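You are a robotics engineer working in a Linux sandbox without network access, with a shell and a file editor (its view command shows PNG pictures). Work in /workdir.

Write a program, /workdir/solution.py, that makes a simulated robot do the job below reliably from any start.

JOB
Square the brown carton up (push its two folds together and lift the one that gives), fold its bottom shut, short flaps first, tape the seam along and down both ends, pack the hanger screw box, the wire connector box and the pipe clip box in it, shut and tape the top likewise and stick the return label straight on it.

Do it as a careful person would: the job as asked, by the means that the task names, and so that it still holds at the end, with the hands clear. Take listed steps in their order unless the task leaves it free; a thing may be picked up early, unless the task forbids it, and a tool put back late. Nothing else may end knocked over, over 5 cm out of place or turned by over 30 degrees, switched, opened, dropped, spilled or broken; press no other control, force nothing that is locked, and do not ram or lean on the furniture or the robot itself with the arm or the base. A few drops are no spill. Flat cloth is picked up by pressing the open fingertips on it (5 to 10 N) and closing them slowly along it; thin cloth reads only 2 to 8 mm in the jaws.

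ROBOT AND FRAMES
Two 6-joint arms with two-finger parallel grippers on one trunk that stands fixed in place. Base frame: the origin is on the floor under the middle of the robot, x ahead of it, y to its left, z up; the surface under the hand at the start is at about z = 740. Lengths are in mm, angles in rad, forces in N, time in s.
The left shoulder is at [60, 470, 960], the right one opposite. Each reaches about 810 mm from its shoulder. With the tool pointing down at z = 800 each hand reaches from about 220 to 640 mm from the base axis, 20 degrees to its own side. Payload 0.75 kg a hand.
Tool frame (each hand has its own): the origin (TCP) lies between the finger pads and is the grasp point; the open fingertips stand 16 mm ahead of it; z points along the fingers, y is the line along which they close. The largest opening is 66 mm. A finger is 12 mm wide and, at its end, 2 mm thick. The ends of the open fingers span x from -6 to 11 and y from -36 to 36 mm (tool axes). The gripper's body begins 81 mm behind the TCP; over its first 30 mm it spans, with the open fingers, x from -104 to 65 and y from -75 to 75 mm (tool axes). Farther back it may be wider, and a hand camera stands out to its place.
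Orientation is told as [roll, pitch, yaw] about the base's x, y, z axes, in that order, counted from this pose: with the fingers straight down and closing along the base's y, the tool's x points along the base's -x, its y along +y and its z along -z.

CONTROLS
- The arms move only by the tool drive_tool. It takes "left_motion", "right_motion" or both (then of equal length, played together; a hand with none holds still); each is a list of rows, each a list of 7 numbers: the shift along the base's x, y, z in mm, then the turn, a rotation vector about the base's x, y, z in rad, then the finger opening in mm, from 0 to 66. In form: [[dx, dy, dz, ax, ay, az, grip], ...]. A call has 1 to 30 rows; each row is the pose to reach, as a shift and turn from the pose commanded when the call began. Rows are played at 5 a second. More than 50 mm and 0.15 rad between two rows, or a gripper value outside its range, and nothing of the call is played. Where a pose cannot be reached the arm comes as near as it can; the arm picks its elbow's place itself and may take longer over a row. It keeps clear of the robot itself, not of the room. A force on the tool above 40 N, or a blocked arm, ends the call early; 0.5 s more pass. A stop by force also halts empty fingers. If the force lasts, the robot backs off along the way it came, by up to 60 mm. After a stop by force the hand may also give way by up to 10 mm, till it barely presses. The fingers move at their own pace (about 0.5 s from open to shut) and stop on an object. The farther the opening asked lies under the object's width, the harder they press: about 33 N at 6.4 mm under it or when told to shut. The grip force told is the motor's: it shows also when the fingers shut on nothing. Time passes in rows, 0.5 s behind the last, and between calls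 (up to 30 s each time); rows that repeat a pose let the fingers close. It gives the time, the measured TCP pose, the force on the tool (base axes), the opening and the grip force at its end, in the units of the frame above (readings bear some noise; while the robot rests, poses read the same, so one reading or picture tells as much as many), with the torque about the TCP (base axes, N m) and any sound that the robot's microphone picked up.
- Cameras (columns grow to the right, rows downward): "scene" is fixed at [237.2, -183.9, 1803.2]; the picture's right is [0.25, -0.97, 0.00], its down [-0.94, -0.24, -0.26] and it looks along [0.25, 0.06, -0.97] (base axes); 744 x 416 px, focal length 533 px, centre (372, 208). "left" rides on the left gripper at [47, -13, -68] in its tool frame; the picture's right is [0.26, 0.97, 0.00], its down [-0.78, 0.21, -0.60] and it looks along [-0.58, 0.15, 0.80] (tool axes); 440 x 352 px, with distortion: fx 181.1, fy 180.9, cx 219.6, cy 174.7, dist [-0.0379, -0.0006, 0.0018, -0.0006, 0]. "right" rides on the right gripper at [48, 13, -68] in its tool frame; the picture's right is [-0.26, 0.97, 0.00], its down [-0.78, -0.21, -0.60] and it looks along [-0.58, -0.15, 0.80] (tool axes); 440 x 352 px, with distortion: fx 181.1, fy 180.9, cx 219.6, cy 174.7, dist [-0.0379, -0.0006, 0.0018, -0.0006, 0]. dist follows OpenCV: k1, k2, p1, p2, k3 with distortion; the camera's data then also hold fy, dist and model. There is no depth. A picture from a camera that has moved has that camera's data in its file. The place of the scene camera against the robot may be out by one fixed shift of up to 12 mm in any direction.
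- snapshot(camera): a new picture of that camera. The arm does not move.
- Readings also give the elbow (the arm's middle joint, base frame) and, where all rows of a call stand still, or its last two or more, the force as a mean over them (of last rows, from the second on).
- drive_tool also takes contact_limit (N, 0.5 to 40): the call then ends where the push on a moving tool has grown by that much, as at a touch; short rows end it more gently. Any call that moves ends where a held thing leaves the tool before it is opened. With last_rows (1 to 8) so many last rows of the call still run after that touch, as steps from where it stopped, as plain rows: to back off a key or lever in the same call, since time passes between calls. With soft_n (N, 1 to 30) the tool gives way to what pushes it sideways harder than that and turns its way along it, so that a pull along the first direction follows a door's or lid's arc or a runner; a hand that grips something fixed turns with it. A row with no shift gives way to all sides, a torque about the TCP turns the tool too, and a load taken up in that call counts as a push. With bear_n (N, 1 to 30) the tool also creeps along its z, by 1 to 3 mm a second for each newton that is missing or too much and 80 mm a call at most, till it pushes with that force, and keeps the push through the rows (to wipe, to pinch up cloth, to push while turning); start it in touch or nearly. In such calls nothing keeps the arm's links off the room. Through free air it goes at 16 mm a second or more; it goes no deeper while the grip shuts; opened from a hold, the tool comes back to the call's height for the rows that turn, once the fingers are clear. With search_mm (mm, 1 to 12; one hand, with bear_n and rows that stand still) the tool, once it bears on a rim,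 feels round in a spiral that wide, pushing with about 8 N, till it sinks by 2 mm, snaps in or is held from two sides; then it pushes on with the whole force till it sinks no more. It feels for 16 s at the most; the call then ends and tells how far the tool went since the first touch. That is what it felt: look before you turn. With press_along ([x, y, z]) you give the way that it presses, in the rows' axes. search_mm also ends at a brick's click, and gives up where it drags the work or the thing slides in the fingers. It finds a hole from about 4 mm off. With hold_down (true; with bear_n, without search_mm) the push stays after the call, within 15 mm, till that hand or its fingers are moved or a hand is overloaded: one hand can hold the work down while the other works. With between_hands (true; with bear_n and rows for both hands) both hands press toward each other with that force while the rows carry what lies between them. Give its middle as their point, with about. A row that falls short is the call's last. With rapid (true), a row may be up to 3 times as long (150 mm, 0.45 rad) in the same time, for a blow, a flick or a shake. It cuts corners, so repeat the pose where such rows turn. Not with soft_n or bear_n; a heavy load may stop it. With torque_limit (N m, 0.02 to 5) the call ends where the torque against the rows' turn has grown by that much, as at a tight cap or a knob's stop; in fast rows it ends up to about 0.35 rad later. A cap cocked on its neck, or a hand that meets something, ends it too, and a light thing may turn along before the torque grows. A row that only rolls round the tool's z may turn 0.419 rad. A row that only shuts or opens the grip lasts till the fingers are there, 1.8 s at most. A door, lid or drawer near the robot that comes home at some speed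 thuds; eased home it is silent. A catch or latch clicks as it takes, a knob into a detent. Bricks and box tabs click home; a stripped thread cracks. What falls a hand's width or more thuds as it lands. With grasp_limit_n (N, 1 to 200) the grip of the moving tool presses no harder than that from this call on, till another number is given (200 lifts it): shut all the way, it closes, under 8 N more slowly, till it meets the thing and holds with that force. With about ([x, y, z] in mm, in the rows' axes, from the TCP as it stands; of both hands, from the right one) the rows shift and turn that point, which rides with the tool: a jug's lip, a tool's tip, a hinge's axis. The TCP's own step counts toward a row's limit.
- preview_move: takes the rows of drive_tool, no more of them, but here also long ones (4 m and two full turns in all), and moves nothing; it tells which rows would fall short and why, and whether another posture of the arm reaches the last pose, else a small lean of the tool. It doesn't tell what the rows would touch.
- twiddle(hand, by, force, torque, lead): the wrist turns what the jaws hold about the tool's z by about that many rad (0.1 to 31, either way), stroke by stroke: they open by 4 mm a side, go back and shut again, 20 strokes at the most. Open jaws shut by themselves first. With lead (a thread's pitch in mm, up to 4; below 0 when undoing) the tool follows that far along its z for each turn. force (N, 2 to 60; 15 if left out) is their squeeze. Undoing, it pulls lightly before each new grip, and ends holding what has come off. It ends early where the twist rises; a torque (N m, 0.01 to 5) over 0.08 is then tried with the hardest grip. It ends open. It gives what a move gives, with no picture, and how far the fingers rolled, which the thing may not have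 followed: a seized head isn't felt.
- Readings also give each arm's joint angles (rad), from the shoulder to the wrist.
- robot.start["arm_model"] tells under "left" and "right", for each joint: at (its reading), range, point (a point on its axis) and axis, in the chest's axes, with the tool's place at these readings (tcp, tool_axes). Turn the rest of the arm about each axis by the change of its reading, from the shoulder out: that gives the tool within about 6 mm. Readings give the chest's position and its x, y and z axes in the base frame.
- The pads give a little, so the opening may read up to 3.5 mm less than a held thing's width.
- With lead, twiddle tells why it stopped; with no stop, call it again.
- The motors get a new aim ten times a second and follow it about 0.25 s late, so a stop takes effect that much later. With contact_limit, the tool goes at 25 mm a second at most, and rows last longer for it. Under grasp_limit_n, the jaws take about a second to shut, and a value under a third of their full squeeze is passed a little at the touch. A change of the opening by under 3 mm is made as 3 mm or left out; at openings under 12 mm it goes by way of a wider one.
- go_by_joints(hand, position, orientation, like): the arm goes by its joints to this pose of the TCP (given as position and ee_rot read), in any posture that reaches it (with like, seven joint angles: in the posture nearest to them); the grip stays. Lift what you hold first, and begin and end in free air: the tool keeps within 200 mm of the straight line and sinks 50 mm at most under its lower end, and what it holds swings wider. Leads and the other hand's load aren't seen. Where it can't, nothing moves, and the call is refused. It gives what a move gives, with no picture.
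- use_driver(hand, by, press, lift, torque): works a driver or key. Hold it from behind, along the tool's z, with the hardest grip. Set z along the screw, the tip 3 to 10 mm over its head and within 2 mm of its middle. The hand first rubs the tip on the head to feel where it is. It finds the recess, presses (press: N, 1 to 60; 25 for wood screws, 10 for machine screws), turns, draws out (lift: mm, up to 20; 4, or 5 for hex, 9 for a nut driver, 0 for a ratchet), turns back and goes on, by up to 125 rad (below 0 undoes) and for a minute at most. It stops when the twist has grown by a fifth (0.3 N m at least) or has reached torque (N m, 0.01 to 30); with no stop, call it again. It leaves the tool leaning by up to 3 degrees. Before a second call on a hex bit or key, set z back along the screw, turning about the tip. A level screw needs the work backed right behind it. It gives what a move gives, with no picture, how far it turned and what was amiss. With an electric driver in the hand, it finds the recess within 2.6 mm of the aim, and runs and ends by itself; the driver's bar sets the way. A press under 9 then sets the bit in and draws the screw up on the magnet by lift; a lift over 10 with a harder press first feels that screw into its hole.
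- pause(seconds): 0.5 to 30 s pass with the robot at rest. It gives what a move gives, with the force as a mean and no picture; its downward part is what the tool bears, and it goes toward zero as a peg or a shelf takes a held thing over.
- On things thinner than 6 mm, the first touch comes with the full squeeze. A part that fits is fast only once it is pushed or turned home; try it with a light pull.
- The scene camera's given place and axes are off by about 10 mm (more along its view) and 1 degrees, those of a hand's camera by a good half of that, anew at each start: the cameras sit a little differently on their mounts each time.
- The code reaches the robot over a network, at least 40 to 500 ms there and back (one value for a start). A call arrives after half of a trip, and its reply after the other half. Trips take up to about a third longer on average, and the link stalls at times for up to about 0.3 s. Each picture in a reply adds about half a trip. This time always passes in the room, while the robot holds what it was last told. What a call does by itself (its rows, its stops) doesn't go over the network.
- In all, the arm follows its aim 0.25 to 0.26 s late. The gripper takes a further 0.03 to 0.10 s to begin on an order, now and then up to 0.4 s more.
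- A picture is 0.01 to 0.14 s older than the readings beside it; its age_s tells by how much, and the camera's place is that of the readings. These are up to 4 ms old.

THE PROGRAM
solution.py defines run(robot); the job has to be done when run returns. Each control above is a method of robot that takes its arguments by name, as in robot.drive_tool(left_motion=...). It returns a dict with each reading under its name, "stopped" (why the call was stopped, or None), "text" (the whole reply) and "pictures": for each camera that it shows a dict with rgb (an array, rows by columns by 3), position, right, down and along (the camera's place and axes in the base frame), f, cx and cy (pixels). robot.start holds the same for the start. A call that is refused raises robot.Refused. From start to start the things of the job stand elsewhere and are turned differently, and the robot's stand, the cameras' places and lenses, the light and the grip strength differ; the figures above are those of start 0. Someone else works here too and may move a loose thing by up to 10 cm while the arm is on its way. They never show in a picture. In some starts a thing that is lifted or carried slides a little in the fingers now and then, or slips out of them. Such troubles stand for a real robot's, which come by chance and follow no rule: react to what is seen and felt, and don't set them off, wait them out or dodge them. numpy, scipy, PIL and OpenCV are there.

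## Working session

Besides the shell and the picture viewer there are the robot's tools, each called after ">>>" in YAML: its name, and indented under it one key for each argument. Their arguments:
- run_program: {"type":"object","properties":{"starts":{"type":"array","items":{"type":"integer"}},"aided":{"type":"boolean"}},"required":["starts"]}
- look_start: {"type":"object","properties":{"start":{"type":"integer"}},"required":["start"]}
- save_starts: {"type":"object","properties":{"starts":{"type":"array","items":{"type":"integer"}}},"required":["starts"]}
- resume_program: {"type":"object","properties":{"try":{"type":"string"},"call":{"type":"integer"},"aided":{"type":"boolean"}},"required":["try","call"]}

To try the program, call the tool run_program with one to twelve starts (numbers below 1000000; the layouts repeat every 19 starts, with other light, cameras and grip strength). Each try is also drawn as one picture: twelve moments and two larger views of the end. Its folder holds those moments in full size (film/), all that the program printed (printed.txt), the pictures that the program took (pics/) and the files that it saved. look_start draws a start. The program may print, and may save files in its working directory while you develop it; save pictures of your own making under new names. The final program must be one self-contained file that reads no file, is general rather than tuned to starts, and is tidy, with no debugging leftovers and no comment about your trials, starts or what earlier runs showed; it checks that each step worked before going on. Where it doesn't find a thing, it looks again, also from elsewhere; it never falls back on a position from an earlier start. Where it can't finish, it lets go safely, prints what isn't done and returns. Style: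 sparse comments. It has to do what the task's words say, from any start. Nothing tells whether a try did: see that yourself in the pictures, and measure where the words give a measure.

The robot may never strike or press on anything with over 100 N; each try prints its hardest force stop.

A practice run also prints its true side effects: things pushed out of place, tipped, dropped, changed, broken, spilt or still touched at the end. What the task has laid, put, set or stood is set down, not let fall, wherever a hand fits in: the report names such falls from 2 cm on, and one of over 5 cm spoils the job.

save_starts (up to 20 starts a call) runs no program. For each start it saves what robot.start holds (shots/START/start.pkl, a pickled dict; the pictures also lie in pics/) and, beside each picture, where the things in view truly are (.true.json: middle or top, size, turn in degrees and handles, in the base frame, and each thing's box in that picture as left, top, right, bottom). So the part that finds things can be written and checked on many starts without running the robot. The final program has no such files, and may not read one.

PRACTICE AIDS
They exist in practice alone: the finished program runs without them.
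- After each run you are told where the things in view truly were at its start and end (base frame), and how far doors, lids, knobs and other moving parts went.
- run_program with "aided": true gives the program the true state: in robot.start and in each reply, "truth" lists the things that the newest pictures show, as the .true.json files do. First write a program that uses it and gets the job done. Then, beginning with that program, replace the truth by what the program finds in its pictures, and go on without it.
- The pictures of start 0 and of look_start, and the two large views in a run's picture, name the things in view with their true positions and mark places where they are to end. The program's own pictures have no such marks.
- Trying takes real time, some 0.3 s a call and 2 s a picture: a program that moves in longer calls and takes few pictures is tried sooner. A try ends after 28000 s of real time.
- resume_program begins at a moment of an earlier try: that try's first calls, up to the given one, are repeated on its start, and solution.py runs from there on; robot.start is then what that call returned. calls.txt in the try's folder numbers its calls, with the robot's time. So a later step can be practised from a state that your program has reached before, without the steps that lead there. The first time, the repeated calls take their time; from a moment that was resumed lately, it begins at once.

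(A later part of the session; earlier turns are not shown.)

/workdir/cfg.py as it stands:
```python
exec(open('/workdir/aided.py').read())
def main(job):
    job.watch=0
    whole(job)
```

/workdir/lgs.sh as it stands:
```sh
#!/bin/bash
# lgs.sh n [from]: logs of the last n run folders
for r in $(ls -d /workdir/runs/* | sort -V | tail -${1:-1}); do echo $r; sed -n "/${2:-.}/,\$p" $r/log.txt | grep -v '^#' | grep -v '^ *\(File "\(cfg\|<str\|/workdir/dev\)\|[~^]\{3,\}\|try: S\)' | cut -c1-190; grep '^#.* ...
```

```bash
cd /workdir; ./lgs.sh 4 "== square" | grep -v "^   at\|^     \|^base\|^== \(wire\|pipe\|hanger\|pass\|strip\|back\)" | sed "s/'//g; s/\.0\b//g" | cut -c1-150
```

```text
/workdir/runs/101_start0
== square @call 64 pics 11 clock 124 real 116
  lying (513,-283,744) 90 [2]
  lying (513,-283,744) 90 [2, 2]
  lying (383,-173,744) 96 [2]
  lying (383,-173,744) 96 [2, 2]
  lying (401,-251,744) 96 [93.8, 93.8, 93.8]
== stand_up @call 116 pics 16 clock 234 real 252
  lying (401,-251,744) 96 [93.8, 93.8, 93.8]
span 249.8 [array([119.8,  11.7,  -2.1]), array([-129.7,    2.5,   -5.9])]
  standing (430,-52,875) 87 {left: 0.1, right: 0, back: 1.5} 921 [89.6]
  standing (416,-53,875) 88 {left: 0.1, right: 0, front: 0.6, back: 1.5} 921 [88.8]
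== shut @call 140 pics 21 clock 287 real 327
  standing (381,-77,875) 95 {right: 0, front: 0.6, back: 1.5} 921 [86]
span 251.1 [array([122. ,  11.5,  -0.2]), array([-129.1,    8.7,   -2.7])]
  standing (421,-53,875) 88 {left: 0.1, right: 0, front: 0.6} 922 [91.1]
  standing (414,-53,875) 88 {left: 0.1, right: 0, front: 0.6} 921 [90.7]
  standing (384,-74,875) 94 {left: 0.1, right: 0, front: 0.6} 921 [88.2]
== long @call 189 pics 29 clock 372 real 446
  standing (381,-72,875) 96 {right: 94.2, front: 0.5} 921 [88.9]
  standing (384,-67,875) 98.6 {left: 92.8, right: 94.1, front: -0.8, back: 90.4} 921 [87.7]
  standing (392,-66,875) 99 {left: 92.8, right: 99.2, front: 90.4, back: 90.5} 921 [87.9]
  standing (388,-67,875) 99 {left: 92.8, right: 94.3, front: 90.3, back: 90.4} 921 [88]
== tape @call 234 pics 33 clock 458 real 589
  standing (388,-67,875) 99 {left: 92.8, right: 94.1, front: 90.3, back: 90.2} 921 [88]
off [-5.4  5.3 19.1] [120.3 -31.  224. ]
  standing (377,-40,875) 98 {left: 92.8, right: 94.1, front: 90.3, back: 90.4} 921 [88]
off [-5.7  9.  23. ] [ 20.6  31.  215.1]
== turn_over @call 325 pics 41 clock 665 real 947
  standing (378,-45,875) 97 {right: 94} 921 [87.9]
span 249.4 [array([119.6,  11.2,  -3.6]), array([-129.8,   11.9,   -7.2])]
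  standing (426,19,793) 85 {left: 0, right: 0, front: 1.3} 748 [87.8]
  standing (415,20,793) 85 {left: 0, right: 0, front: 1.3} 748 [87.8]
== spread_flap @call 352 pics 48 clock 723 real 1051
  standing (375,-14,793) 94 {left: 0, right: 0} 748 []
self.line_up(ON_BOTTOM)
  File "/workdir/src/d_steps.py", line 329, in line_up
    self.slide(place)
  File "/workdir/src/d_steps.py", line 322, in slide
    self.carry(Thing(k.at(z=up), k.az), Thing(place.at(z=up), place.az), 0, place)
  File "/workdir/src/d_steps.py", line 275, in carry
    self.travel({h: [grasp(h, base[h], hold.c + 150 * Z, hold.az, 0, 60), grasp(h, base[h], hold.c + 30 * Z, hold.az, 0, 35)]
  File "/workdir/src/a_base.py", line 224, in travel
    raise Failed(an arm was stopped on its way)
sol.Failed: an arm was stopped on its way

== end @call 354 pics 49 clock 729 real 1058
#354 L(362,164,850) lag(1,-3,-8) F(5,-2,-7) g0 R(384,-190,839) lag(3,2,3) F(3,1,-3) g0 !!stopped in row 20 (left hand): the force on the tool passed i
/workdir/runs/101_start1
== square @call 45 pics 9 clock 74 real 71
  lying (456,-157,744) 75 [2]
  lying (456,-157,744) 75 [2, 2]
  lying (393,-32,744) 89 [2]
  lying (393,-32,744) 89 [2, 2]
  lying (367,-31,744) 88 [2]
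  lying (367,-31,744) 88 [2, 2]
  lying (365,-54,744) 84 [91.3]
== stand_up @call 108 pics 18 clock 184 real 199
  lying (365,-54,744) 84 [91.3]
span 247.6 [array([125.5,  12.8,  -0.4]), array([-122.1,    9.2,    0.9])]
  standing (410,-56,875) 92 {left: 0, right: 0, back: 0.2} 921 [88.9]
  standing (402,-59,875) 90 {left: 0, right: 0, back: 0.2} 921 [89.3]
== shut @call 133 pics 25 clock 226 real 256
  standing (385,-71,875) 91 {left: 0, right: 0, front: 0.8, back: 0.2} 921 [88.2]
== long @call 158 pics 26 clock 262 real 306
  standing (381,-66,875) 92 {right: 93.4, front: 0.8} 921 [87.8]
  standing (378,-61,875) 93 {left: 94.4, right: 93.4, front: 1.1, back: 90.5} 921 [90.6]
  standing (388,-61,875) 93 {left: 99.7, right: 95.8, front: 90.5, back: 90.7} 920 [90.9]
  standing (389,-61,875) 93 {left: 94.8, right: 94.6, front: 90.5, back: 90.5} 921 [91]
== tape @call 203 pics 30 clock 338 real 428
  standing (390,-61,875) 93 {left: 94.6, right: 94.6, front: 90.5, back: 90.4} 921 [91.1]
off [-8.5  4.8 18.7] [133.  -31.  218.9]
  standing (385,-41,875) 91 {left: 94.6, right: 94.7, front: 90.4, back: 90.4} 921 [91.2]
off [-7.6  4.2 36.3] [ 85.5  31.  195.9]
== turn_over @call 299 pics 39 clock 518 real 737
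  standing (386,-52,875) 90 {right: 94.7, front: 90.4} 921 []
span 247.1 [array([122.8,  17.9,  -1.2]), array([-124.1,   11.6,   -5.8])]
  standing (415,5,793) 91 {left: 0, right: -0, back: 0.4} 751 [91.1]
  standing (397,0,793) 91 {left: 0, right: -0, front: 0.9} 748 [91.1]
== spread_flap @call 326 pics 46 clock 567 real 820
  standing (373,-17,793) 90 {left: 0, right: -0} 748 []
== pack @call 347 pics 47 clock 604 real 884
  standing (385,-18,793) 88 {left: -1.5, right: -0} 748 []
  standing (385,-18,793) 88 {left: -1.5, right: -1.2} 748 []
  standing (385,-18,793) 88 {left: -1.5, right: -1.2} 748 []
== shut @call 406 pics 56 clock 703 real 1015
  standing (385,-18,793) 88 {left: -1.5, right: -1.2} 748 []
== long @call 431 pics 57 clock 743 real 1094
  standing (385,-17,793) 88.3 {left: 97.6, right: 97.5, back: -18.1, front: -0.9} 748 [91.1]
  standing (385,-17,793) 88.3 {left: 97.6, right: 90, back: -18.1, front: 90.3} 748 [91.1]
  standing (385,-17,793) 88.3 {left: 97.6, right: 90, back: 90.3, front: 90.3} 748 [91.2]
  standing (388,-20,793) 87.1 {left: 97.5, right: 90, back: 90.3, front: 90.3} 748 [91.2]
== tape @call 472 pics 61 clock 815 real 1238
  standing (388,-20,793) 87.1 {left: 97.5, right: 90, back: 90.3, front: 90.3} 748 [91.2]
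off [-5.   1.8 20.2] [137.  -31.  232.1]
  standing (386,-15,793) 88.3 {left: 97.5, right: 90, back: 90.3, front: 90.3} 748 [91.2]
off [-3.9 10.6 21.4] [ 60.1  31.  222. ]
== stick_label @call 569 pics 70 clock 1000 real 1575
  standing (385,-18,793) 88 {} 748 []
left -15 -90 [ 380. -130.    0.] 90
span 251.3 [array([127.2,  18. ,  -1.7]), array([-124. ,   13.1,   -2.1])]
  standing (388,-124,793) 84.9 {left: 97.5, right: 90, back: 90.2, front: 90.2} 748 [91.1]
  standing (384,-129,793) 86.6 {left: 97.5, right: 90, back: 90.2, front: 90.2} 748 [91.1]
  standing (363,-154,793) 94 {right: 90, back: 90.2, front: 90.2} 748 [91.1]
== take @call 589 pics 74 clock 1032 real 1623
== lay @call 598 pics 75 clock 1052 real 1643
   hover True (-6,-44,110) yaw -4 {tilt: 32, foot_top_z: [874, 931]} [(26,-41,130), (-310,-96,277)] []
   45 True (-7,-41,80) yaw -3 {tilt: 31, foot_top_z: [845, 901]} [(24,-39,100), (-310,-96,277)] []
   25 True (-3,-44,70) yaw -3 {tilt: 19, foot_top_z: [845, 881]} [(34,-41,79), (-310,-96,277)] []
   10 True (1,-45,62) yaw -3 {tilt: 9, foot_top_z: [845, 865]} [(39,-42,63), (-310,-96,277)] []
   pressed True (3,-45,60) yaw -3 {tilt: 5, foot_top_z: [845, 861]} [(41,-42,59), (-3,-41,59)] []
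   opened True (3,-45,58) yaw -3 {tilt: 0, foot_top_z: [844, 857]} [(40,-42,62), (-3,-41,58)] []
   drawn True (4,-45,52) yaw -3 {tilt: 0, foot_top_z: [844, 846]} [(82,-30,61), (-3,-41,58)] []
   away True (4,-45,52) yaw -3 {tilt: 0, foot_top_z: [844, 846]} [(628,-28,279), (-3,-41,58)] []
   wiped True (51,-38,52) yaw -8 {tilt: 0, foot_top_z: [844, 846]} [(629,-29,279), (43,-35,59)] []
   wiped True (-20,-50,52) yaw -1 {tilt: 0, foot_top_z: [844, 846]} [(629,-29,278), (-31,-48,58)] []
   end True (-25,-52,52) yaw 1 {tilt: 0, foot_top_z: [844, 846]} [(629,-30,278), (-310,-94,278)] []
== end @call 630 pics 86 clock 1104 real 1751
/workdir/runs/101_start2
#51 L(295,-23,796) lag(-1,-0,-26) F(1,-3,1) g66 cont18 !!stopped in row 3 (left hand): the force on the tool changed by as much
#57 L(296,-23,796) lag(-4,5,-30) F(1,-3,3) g66 cont18 !!stopped in row 3 (left hand): the force on the tool changed by as much
#63 L(298,-25,796) lag(-2,6,-30) F(1,-2,0) g66 cont18 !!stopped in row 3 (left hand): the force on the tool changed by as much
#71 L(298,-26,796) lag(-2,-1,-23) F(-0,1,-0) g66 cont18 !!stopped in row 3 (left hand): the force on the tool changed by as much
/workdir/runs/101_start13
== square @call 60 pics 10 clock 103 real 101
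  lying (451,-238,744) 95 [2]
  lying (451,-238,744) 95 [2, 2]
  lying (389,-176,744) 92 [2]
  lying (389,-176,744) 92 [2, 2]
  lying (374,-163,744) 92 [2]
  lying (374,-163,744) 92 [2, 2]
  lying (391,-252,744) 95 [93.7, 93.7]
== stand_up @call 121 pics 17 clock 216 real 234
  lying (391,-252,744) 95 [93.7, 93.7]
span 262 [array([123.5,   8. ,   0.7]), array([-138.5,    5.5,   -5.3])]
  standing (416,-54,875) 93 {left: 1.2, right: 0, back: 0} 921 [86.2]
  standing (410,-60,875) 91 {left: 1.2, right: 0, back: 0} 921 [88.7]
== shut @call 146 pics 24 clock 262 real 308
  standing (392,-71,875) 91 {right: 0, front: 0.2, back: 0} 921 [85.8]
== long @call 171 pics 25 clock 301 real 357
  standing (389,-65,875) 90 {right: 104.7, front: -0.2} 921 [87.7]
  standing (390,-61,875) 91 {left: 98.9, right: 99.4, front: 1.1, back: 90.5} 921 [87.7]
  standing (397,-56,875) 92 {left: 96.4, right: 96.4, front: -24.2, back: 90.4} 920 [88.1]
trying again: the front flap sprang back
  standing (381,-66,875) 87 {right: 95.5, front: -17, back: 53.6} 921 [87.7]
span 267.4 [array([134.6,  13. ,   0.4]), array([-132.8,    9.7,   -0.6])]
  standing (422,-59,875) 90 {left: 96.4, right: 94.8, front: -17, back: 53.5} 921 [88.5]
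  standing (412,-59,875) 90 {left: 96.4, right: 94.8, front: -17, back: 53.5} 921 [88.2]
  standing (396,-75,875) 91 {right: 94.8, front: -17, back: 53.5} 921 [90.4]
  standing (417,-77,875) 91 {left: 96.3, right: 94.7, front: 90.4, back: 90.5} 920 [91.5]
  standing (443,-65,875) 89 {left: 96.4, right: 94.7, front: 90.4, back: 85.3} 919 [87.9]
== tape @call 261 pics 34 clock 456 real 600
  standing (444,-65,875) 89 {left: 96.3, right: 94.7, front: 90.4, back: 85.2} 919 [87.9]
off [-5.9  2.2 18.7] [118.9 -31.  234.2]
  standing (453,-26,875) 93 {left: 96.2, right: 94.5, front: 90.4, back: 90.3} 921 [87.8]
off [0. 0. 0.] [330.9  31.   35.5]
== turn_over @call 362 pics 43 clock 657 real 918
  standing (453,-40,875) 92 {right: 94.5} 921 [87.8]
span 263.4 [array([125.3,  -1.1,  -4.1]), array([-137.8,   11.4,   -6.5])]
  standing (400,7,793) 105 {left: 0.2, right: 1.3, back: 1.3} 748 [88]
  standing (400,7,793) 105 {left: 0.2, right: 1.3, back: 1.3} 748 [88]
== spread_flap @call 388 pics 50 clock 706 real 1010
  standing (412,7,793) 91 {left: 0.2, right: 1.3} 748 []
== pack @call 409 pics 51 clock 746 real 1084
  standing (329,386,793) 8.4 {right: 0.2, left: -1, front: -34.7, back: -0.7} 748 [87.7]
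Traceback (most recent call last):
  File "/workdir/src/d_steps.py", line 508, in pack
    self.pack_box(name)
  File "/workdir/src/d_steps.py", line 484, in pack_box
    floor = TABLE + 2 * CARD + plan[on] + height
TypeError: unsupported operand type(s) for +: float and NoneType

== end @call 410 pics 52 clock 746 real 1086
#317 L(438,222,1098) lag(-17,20,36) F(8,-4,0) g0 {left hand out of reach, approached as far as the arm can: row 2 (row 2: joint 4 at its end (1 is at 
#319 L(438,221,1099) lag(-16,46,8) F(8,-7,0) g0 {left hand out of reach, approached as far as the arm can: row 1 (row 1: joint 4 at its end (1 is at t
#320 L(438,223,1098) lag(-16,44,-31) F(9,-5,2) g0 {left hand out of reach, approached as far as the arm can: row 1 (row 1: joint 4 at its end (1 is at
#321 L(438,225,1098) lag(-16,43,-41) F(7,-6,2) g0 {left hand out of reach, approached as far as the arm can: row 1 (row 1: joint 4 at its end (1 is at
#322 L(439,228,1097) lag(-17,40,-49) F(9,-3,1) g0 {left hand out of reach, approached as far as the arm can: row 1 (row 1: joint 4 at its end (1 is at
#323 L(438,228,1097) lag(-17,40,-59) F(7,-6,2) g0 {left hand out of reach, approached as far as the arm can: row 1 (row 1: joint 4 at its end (1 is at
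#324 L(438,229,1096) lag(-17,39,-68) F(7,-5,1) g0 {left hand out of reach, approached as far as the arm can: row 1 (row 1: joint 4 at its end (1 is at
#325 L(439,230,1096) lag(-18,37,-81) F(7,-4,2) g0 {left hand out of reach, approached as far as the arm can: row 1 (row 1: joint 4 at its end (1 is at
#326 L(441,235,1095) lag(64,98,-80) F(6,-2,3) g0 {left hand out of reach, approached as far as the arm can: row 1 (row 1: joint 4 at its end (1 is at 
#327 L(464,266,1083) lag(122,143,-90) F(1,-1,6) g0 {left hand out of reach, approached as far as the arm can: row 5 (row 5: joint 4 at its end (1 is a
#329 L(591,409,991) lag(52,51,-25) F(-9,0,3) g0 {left hand out of reach, approached as far as the arm can: row 13 (row 13: joint 4 at its end (1 is at
#330 L(602,419,984) lag(41,26,-24) F(-8,0,3) g0 {left hand out of reach, approached as far as the arm can: row 3 (row 3: joint 4 at its end (1 is at t
```

```bash
cd /workdir && wc -l src/*.py dev.py aided.py cfg.py && cat src/a_base.py
```

```text
  275 src/a_base.py
  136 src/b_world.py
    2 src/c_eyes.py
  748 src/d_steps.py
   57 dev.py
   83 aided.py
    4 cfg.py
 1305 total
"""Erect, tape, pack, shut and label a carton with two arms (mm, degrees, N)."""
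import itertools
from contextlib import contextmanager

import cv2
import numpy as np

X, Y, Z = np.eye(3)
HANDS = ('left', 'right')
SIDE = {'left': 1, 'right': -1}
DOWN = np.diag([-1., 1, -1])
TABLE = 740.
TIP, WRIST = 16., 199.7
UPPER, FORE, CRANK = np.hypot(300, 60), 300., np.arctan2(60, 300)
RANGE = np.array([[-3.05, 3.05], [-1.81, 1.22], [.04, 3.1], [-3.05, 3.05], [.1, 2.19], [-3.05, 3.05]])
SHOULDER = {h: np.array([60., 470 * SIDE[h], 960]) for h in HANDS}


class Failed(Exception):
    """A step that did not work out."""


# ---------------------------------------------------------------- geometry

def vec(*a):
    return np.array(a, float)


def norm(v):
    return float(np.linalg.norm(v))


def unit(v):
    return v / np.linalg.norm(v)


def sin(a):
    return np.sin(np.radians(a))


def cos(a):
    return np.cos(np.radians(a))


def wrap(a, period=360):
    return (a + period / 2) % period - period / 2


def heading(a):
    return vec(cos(a), sin(a), 0)


def azimuth(v):
    return np.degrees(np.arctan2(v[1], v[0]))


def level(p, z):
    return vec(p[0], p[1], z)


def rotation(v):
    return cv2.Rodrigues(np.array(v, float))[0]


def turn(axis, a):
    return rotation(axis * np.radians(a))


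def rotvec(R):
    v = vec(R[2, 1] - R[1, 2], R[0, 2] - R[2, 0], R[1, 0] - R[0, 1]) / 2
    s, c = norm(v), (np.trace(R) - 1) / 2
    return v * np.arctan2(s, c) / s if s > 1e-9 else cv2.Rodrigues(R)[0].ravel()


def aim(az, tilt, roll=0):
    """Tool that points down, swung up by tilt toward az; at roll 0 its camera is underneath."""
    return turn(Z, az) @ turn(-Y, tilt) @ DOWN @ turn(Z, roll)


def tip_at(p, R):
    return p - TIP * R[:, 2], R


def joints(hand, p, R):
    """Joint angles for a tool pose; a pose too far away gets the stretched arm."""
    w = p - WRIST * R[:, 2] - SHOULDER[hand]
    d = np.clip(norm(w), 30, UPPER + FORE - .01)
    waist, rise = np.arctan2(w[1], w[0]), np.arctan2(norm(w[:2]), w[2])
    upper = rise - np.arccos((d * d + UPPER ** 2 - FORE ** 2) / (2 * d * UPPER)) - CRANK
    fore = rise + np.arccos((d * d + FORE ** 2 - UPPER ** 2) / (2 * d * FORE))
    M = (rotation(Z * waist) @ rotation(Y * fore)).T @ R
    return vec(waist, upper, fore - upper, np.arctan2(M[1, 2], M[0, 2]),
               np.arccos(np.clip(M[2, 2], -1, 1)), np.arctan2(M[2, 1], -M[2, 0]))


def tool_pose(hand, q):
    p, R = SHOULDER[hand], np.eye(3)
    links = (0 * Z, vec(60, 0, 300), FORE * Z, 0 * Z, 0 * Z, WRIST * Z)
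    for axis, link, a in zip((Z, Y, Y, Z, Y, Z), links, q):
        R = R @ rotation(axis * a)
        p = p + R @ link
    return p, R


def stretch(hand, p, R):
    return norm(p - WRIST * R[:, 2] - SHOULDER[hand])


def reaches(hand, p, R, limit=592):
    q = joints(hand, p, R)
    return stretch(hand, p, R) < limit and np.all(q > RANGE[:, 0] + .06) and np.all(q < RANGE[:, 1] - .06)


def within_reach(hand, p, R, limit=596):
    """The pose, drawn level toward the shoulder as far as the arm needs."""
    w = p - WRIST * R[:, 2] - SHOULDER[hand]
    over = norm(w[:2]) - np.sqrt(max(limit ** 2 - w[2] ** 2, 0))
    return p - max(over, 0) * unit(level(w, 0)), R


def blend(a, b, t):
    return a[0] + t * (b[0] - a[0]), rotation(t * rotvec(b[1] @ a[1].T)) @ a[1]


def row_count(a, b, step, swing):
    return max(1, int(np.ceil(max(norm(b[0] - a[0]) / step, norm(rotvec(b[1] @ a[1].T)) / swing))))


# ---------------------------------------------------------------- moving

HOME = {h: (vec(290, 470 * SIDE[h], 1090), DOWN) for h in HANDS}


class Arms:
    """Keeps track of the commanded poses and turns poses into rows."""

    def __init__(self, robot):
        self.robot, self.read = robot, robot.start
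        self.cmd = {h: self.pose(h) for h in HANDS}
        self.jaws = {h: 66. for h in HANDS}
        self.sounds, self.unsure = [], set()

    def call(self, control, **args):
        reply = getattr(self.robot, control)(**args)
        if 'left_position' in reply:
            self.read = reply
        if reply.get('heard'):
            self.sounds.append(str(reply['heard']))
        return reply

    def snap(self, camera):
        return self.call('snapshot', camera=camera)['pictures'][camera]

    def wait(self, seconds):
        self.call('pause', seconds=seconds)

    def pose(self, hand):
        r, p, y = self.read[hand + '_ee_rot']
        return vec(*self.read[hand + '_position']), rotation(Z * y) @ rotation(Y * p) @ rotation(X * r) @ DOWN

    def tip(self, hand):
        p, R = self.pose(hand)
        return p + TIP * R[:, 2]

    def opening(self, hand):
        return self.read[hand + '_opening']

    def force(self, hand):
        return vec(*self.read[hand + '_ft_force'])

    def sync(self, *hands):
        for h in hands:
            self.cmd[h] = self.pose(h)
            self.unsure.add(h)

    def play(self, paths, **options):
        """Drive through lists of poses, one a row; False if the robot stopped short."""
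        n = max(len(path) for path in paths.values())
        paths = {h: path + path[-1:] * (n - len(path)) for h, path in paths.items()}
        for i in range(0, n, 30):
            part = {h: path[i:i + 30] for h, path in paths.items()}
            rows = {h + '_motion': [[*map(float, p - self.cmd[h][0]), *map(float, rotvec(R @ self.cmd[h][1].T)),
                                     float(self.jaws[h])] for p, R in part[h]] for h in part}
            reply = self.call('drive_tool', **rows, **options)
            if reply['stopped'] or any('out of reach' in key for key in reply):
                self.sync(*part)
                return False
            for h in part:
                p, R = part[h][-1]
                if 'bear_n' in options and 'between_hands' not in options:
                    d = unit(vec(*options.get('press_along', R[:, 2])))
                    p = p + d * ((self.pose(h)[0] - p) @ d)
                    self.unsure.add(h)
                self.cmd[h] = p, R
        return True

    def go(self, ways, step=35, swing=.12, rest=0, **options):
        """Straight lines through the given poses of each hand, in step with each other."""
        ways = {h: [self.cmd[h]] + (way if isinstance(way, list) else [way]) for h, way in ways.items()}
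        paths = {h: [] for h in ways}
        for k in range(1, max(len(way) for way in ways.values())):
            legs = {h: (way[min(k - 1, len(way) - 1)], way[min(k, len(way) - 1)]) for h, way in ways.items()}
            n = max(row_count(*leg, step, swing) for leg in legs.values())
            for h, leg in legs.items():
                paths[h] += [blend(*leg, j / n) for j in range(1, n + 1)]
        return self.play({h: path + path[-1:] * rest for h, path in paths.items()}, **options)

    def shift(self, hand, by, **options):
        p, R = self.cmd[hand]
        return self.go({hand: within_reach(hand, p + by, R)}, **options)

    def travel(self, ways, pace=1.):
        """Through free air, evenly in the joints, so that no joint runs into its stop."""
        paths = {}
        for h, way in ways.items():
            paths[h], a = [], joints(h, *self.cmd[h])
            for goal in way if isinstance(way, list) else [way]:
                b = joints(h, *within_reach(h, *goal))
                fine = [tool_pose(h, a + t * (b - a)) for t in np.linspace(0, 1, 13)]
                n = max(row_count(u, v, pace * 45 / 12, pace * .135 / 12) for u, v in zip(fine, fine[1:]))
                paths[h] += [tool_pose(h, a + j / n * (b - a)) for j in range(1, n + 1)]
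                a = b
        if not self.go(paths, step=49, swing=.148):
            raise Failed('an arm was stopped on its way')

    def home(self, *hands):
        self.travel({h: HOME[h] for h in hands or HANDS})
        for h in self.unsure & set(hands or HANDS):
            self.call('go_by_joints', hand=h, position=list(HOME[h][0]), orientation=[0, 0, 0])
            self.cmd[h] = HOME[h]
            self.unsure.remove(h)

    def settle(self, goals, tolerance=2.5, tries=2):
        """Take out the lag of the soft joints."""
        for _ in range(tries):
            off = {h: goal[0] - self.pose(h)[0] for h, goal in goals.items()}
            if max(map(norm, off.values())) < tolerance:
                break
            self.go({h: within_reach(h, self.cmd[h][0] + off[h] * min(1, 30 / (norm(off[h]) + .1)),
                                     goals[h][1] @ self.pose(h)[1].T @ self.cmd[h][1], 603) for h in goals})

    def land(self, hand, p, R):
        """Come down to a pose from above, allowing for the lag that shows on the way."""
        self.go({hand: within_reach(hand, p + 36 * Z, R)}, step=22)
        for _ in range(2):
            off = p - self.pose(hand)[0]
            if norm(off) > 4:
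                self.shift(hand, off, step=12)

    def grip(self, hand, width, force=200, rows=3):
        self.jaws[hand] = width
        self.go({hand: self.cmd[hand]}, rest=rows, grasp_limit_n=force)

    def press(self, hand, force, along=-Z, tries=5, **options):
        """Creep until the tool bears on something with that force."""
        for _ in range(tries):
            before = self.pose(hand)[0]
            self.go({hand: self.cmd[hand]}, rest=9, bear_n=force, press_along=list(map(float, along)), **options)
            if (self.pose(hand)[0] - before) @ along < 2:
                return True
        return False

    def track(self, ways, lead=None, most=.18, **options):
        """Follow poses one call each, leading with the waist by as much as it lags."""
        lead = lead or dict.fromkeys(ways, 0.)
        for poses in zip(*ways.values()):
            goals = dict(zip(ways, poses))
            swung = {h: within_reach(h, SHOULDER[h] + rotation(Z * lead[h]) @ (p - SHOULDER[h]),
                                     rotation(Z * lead[h]) @ R, 602) for h, (p, R) in goals.items()}
            if not self.go(swung, **options):
                break
            for h, (p, R) in goals.items():
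                arm = level(p - SHOULDER[h], 0)
                lead[h] = np.clip(lead[h] + .9 * (p - self.pose(h)[0]) @ np.cross(Z, arm) / (arm @ arm), -most, most)
        return lead
```

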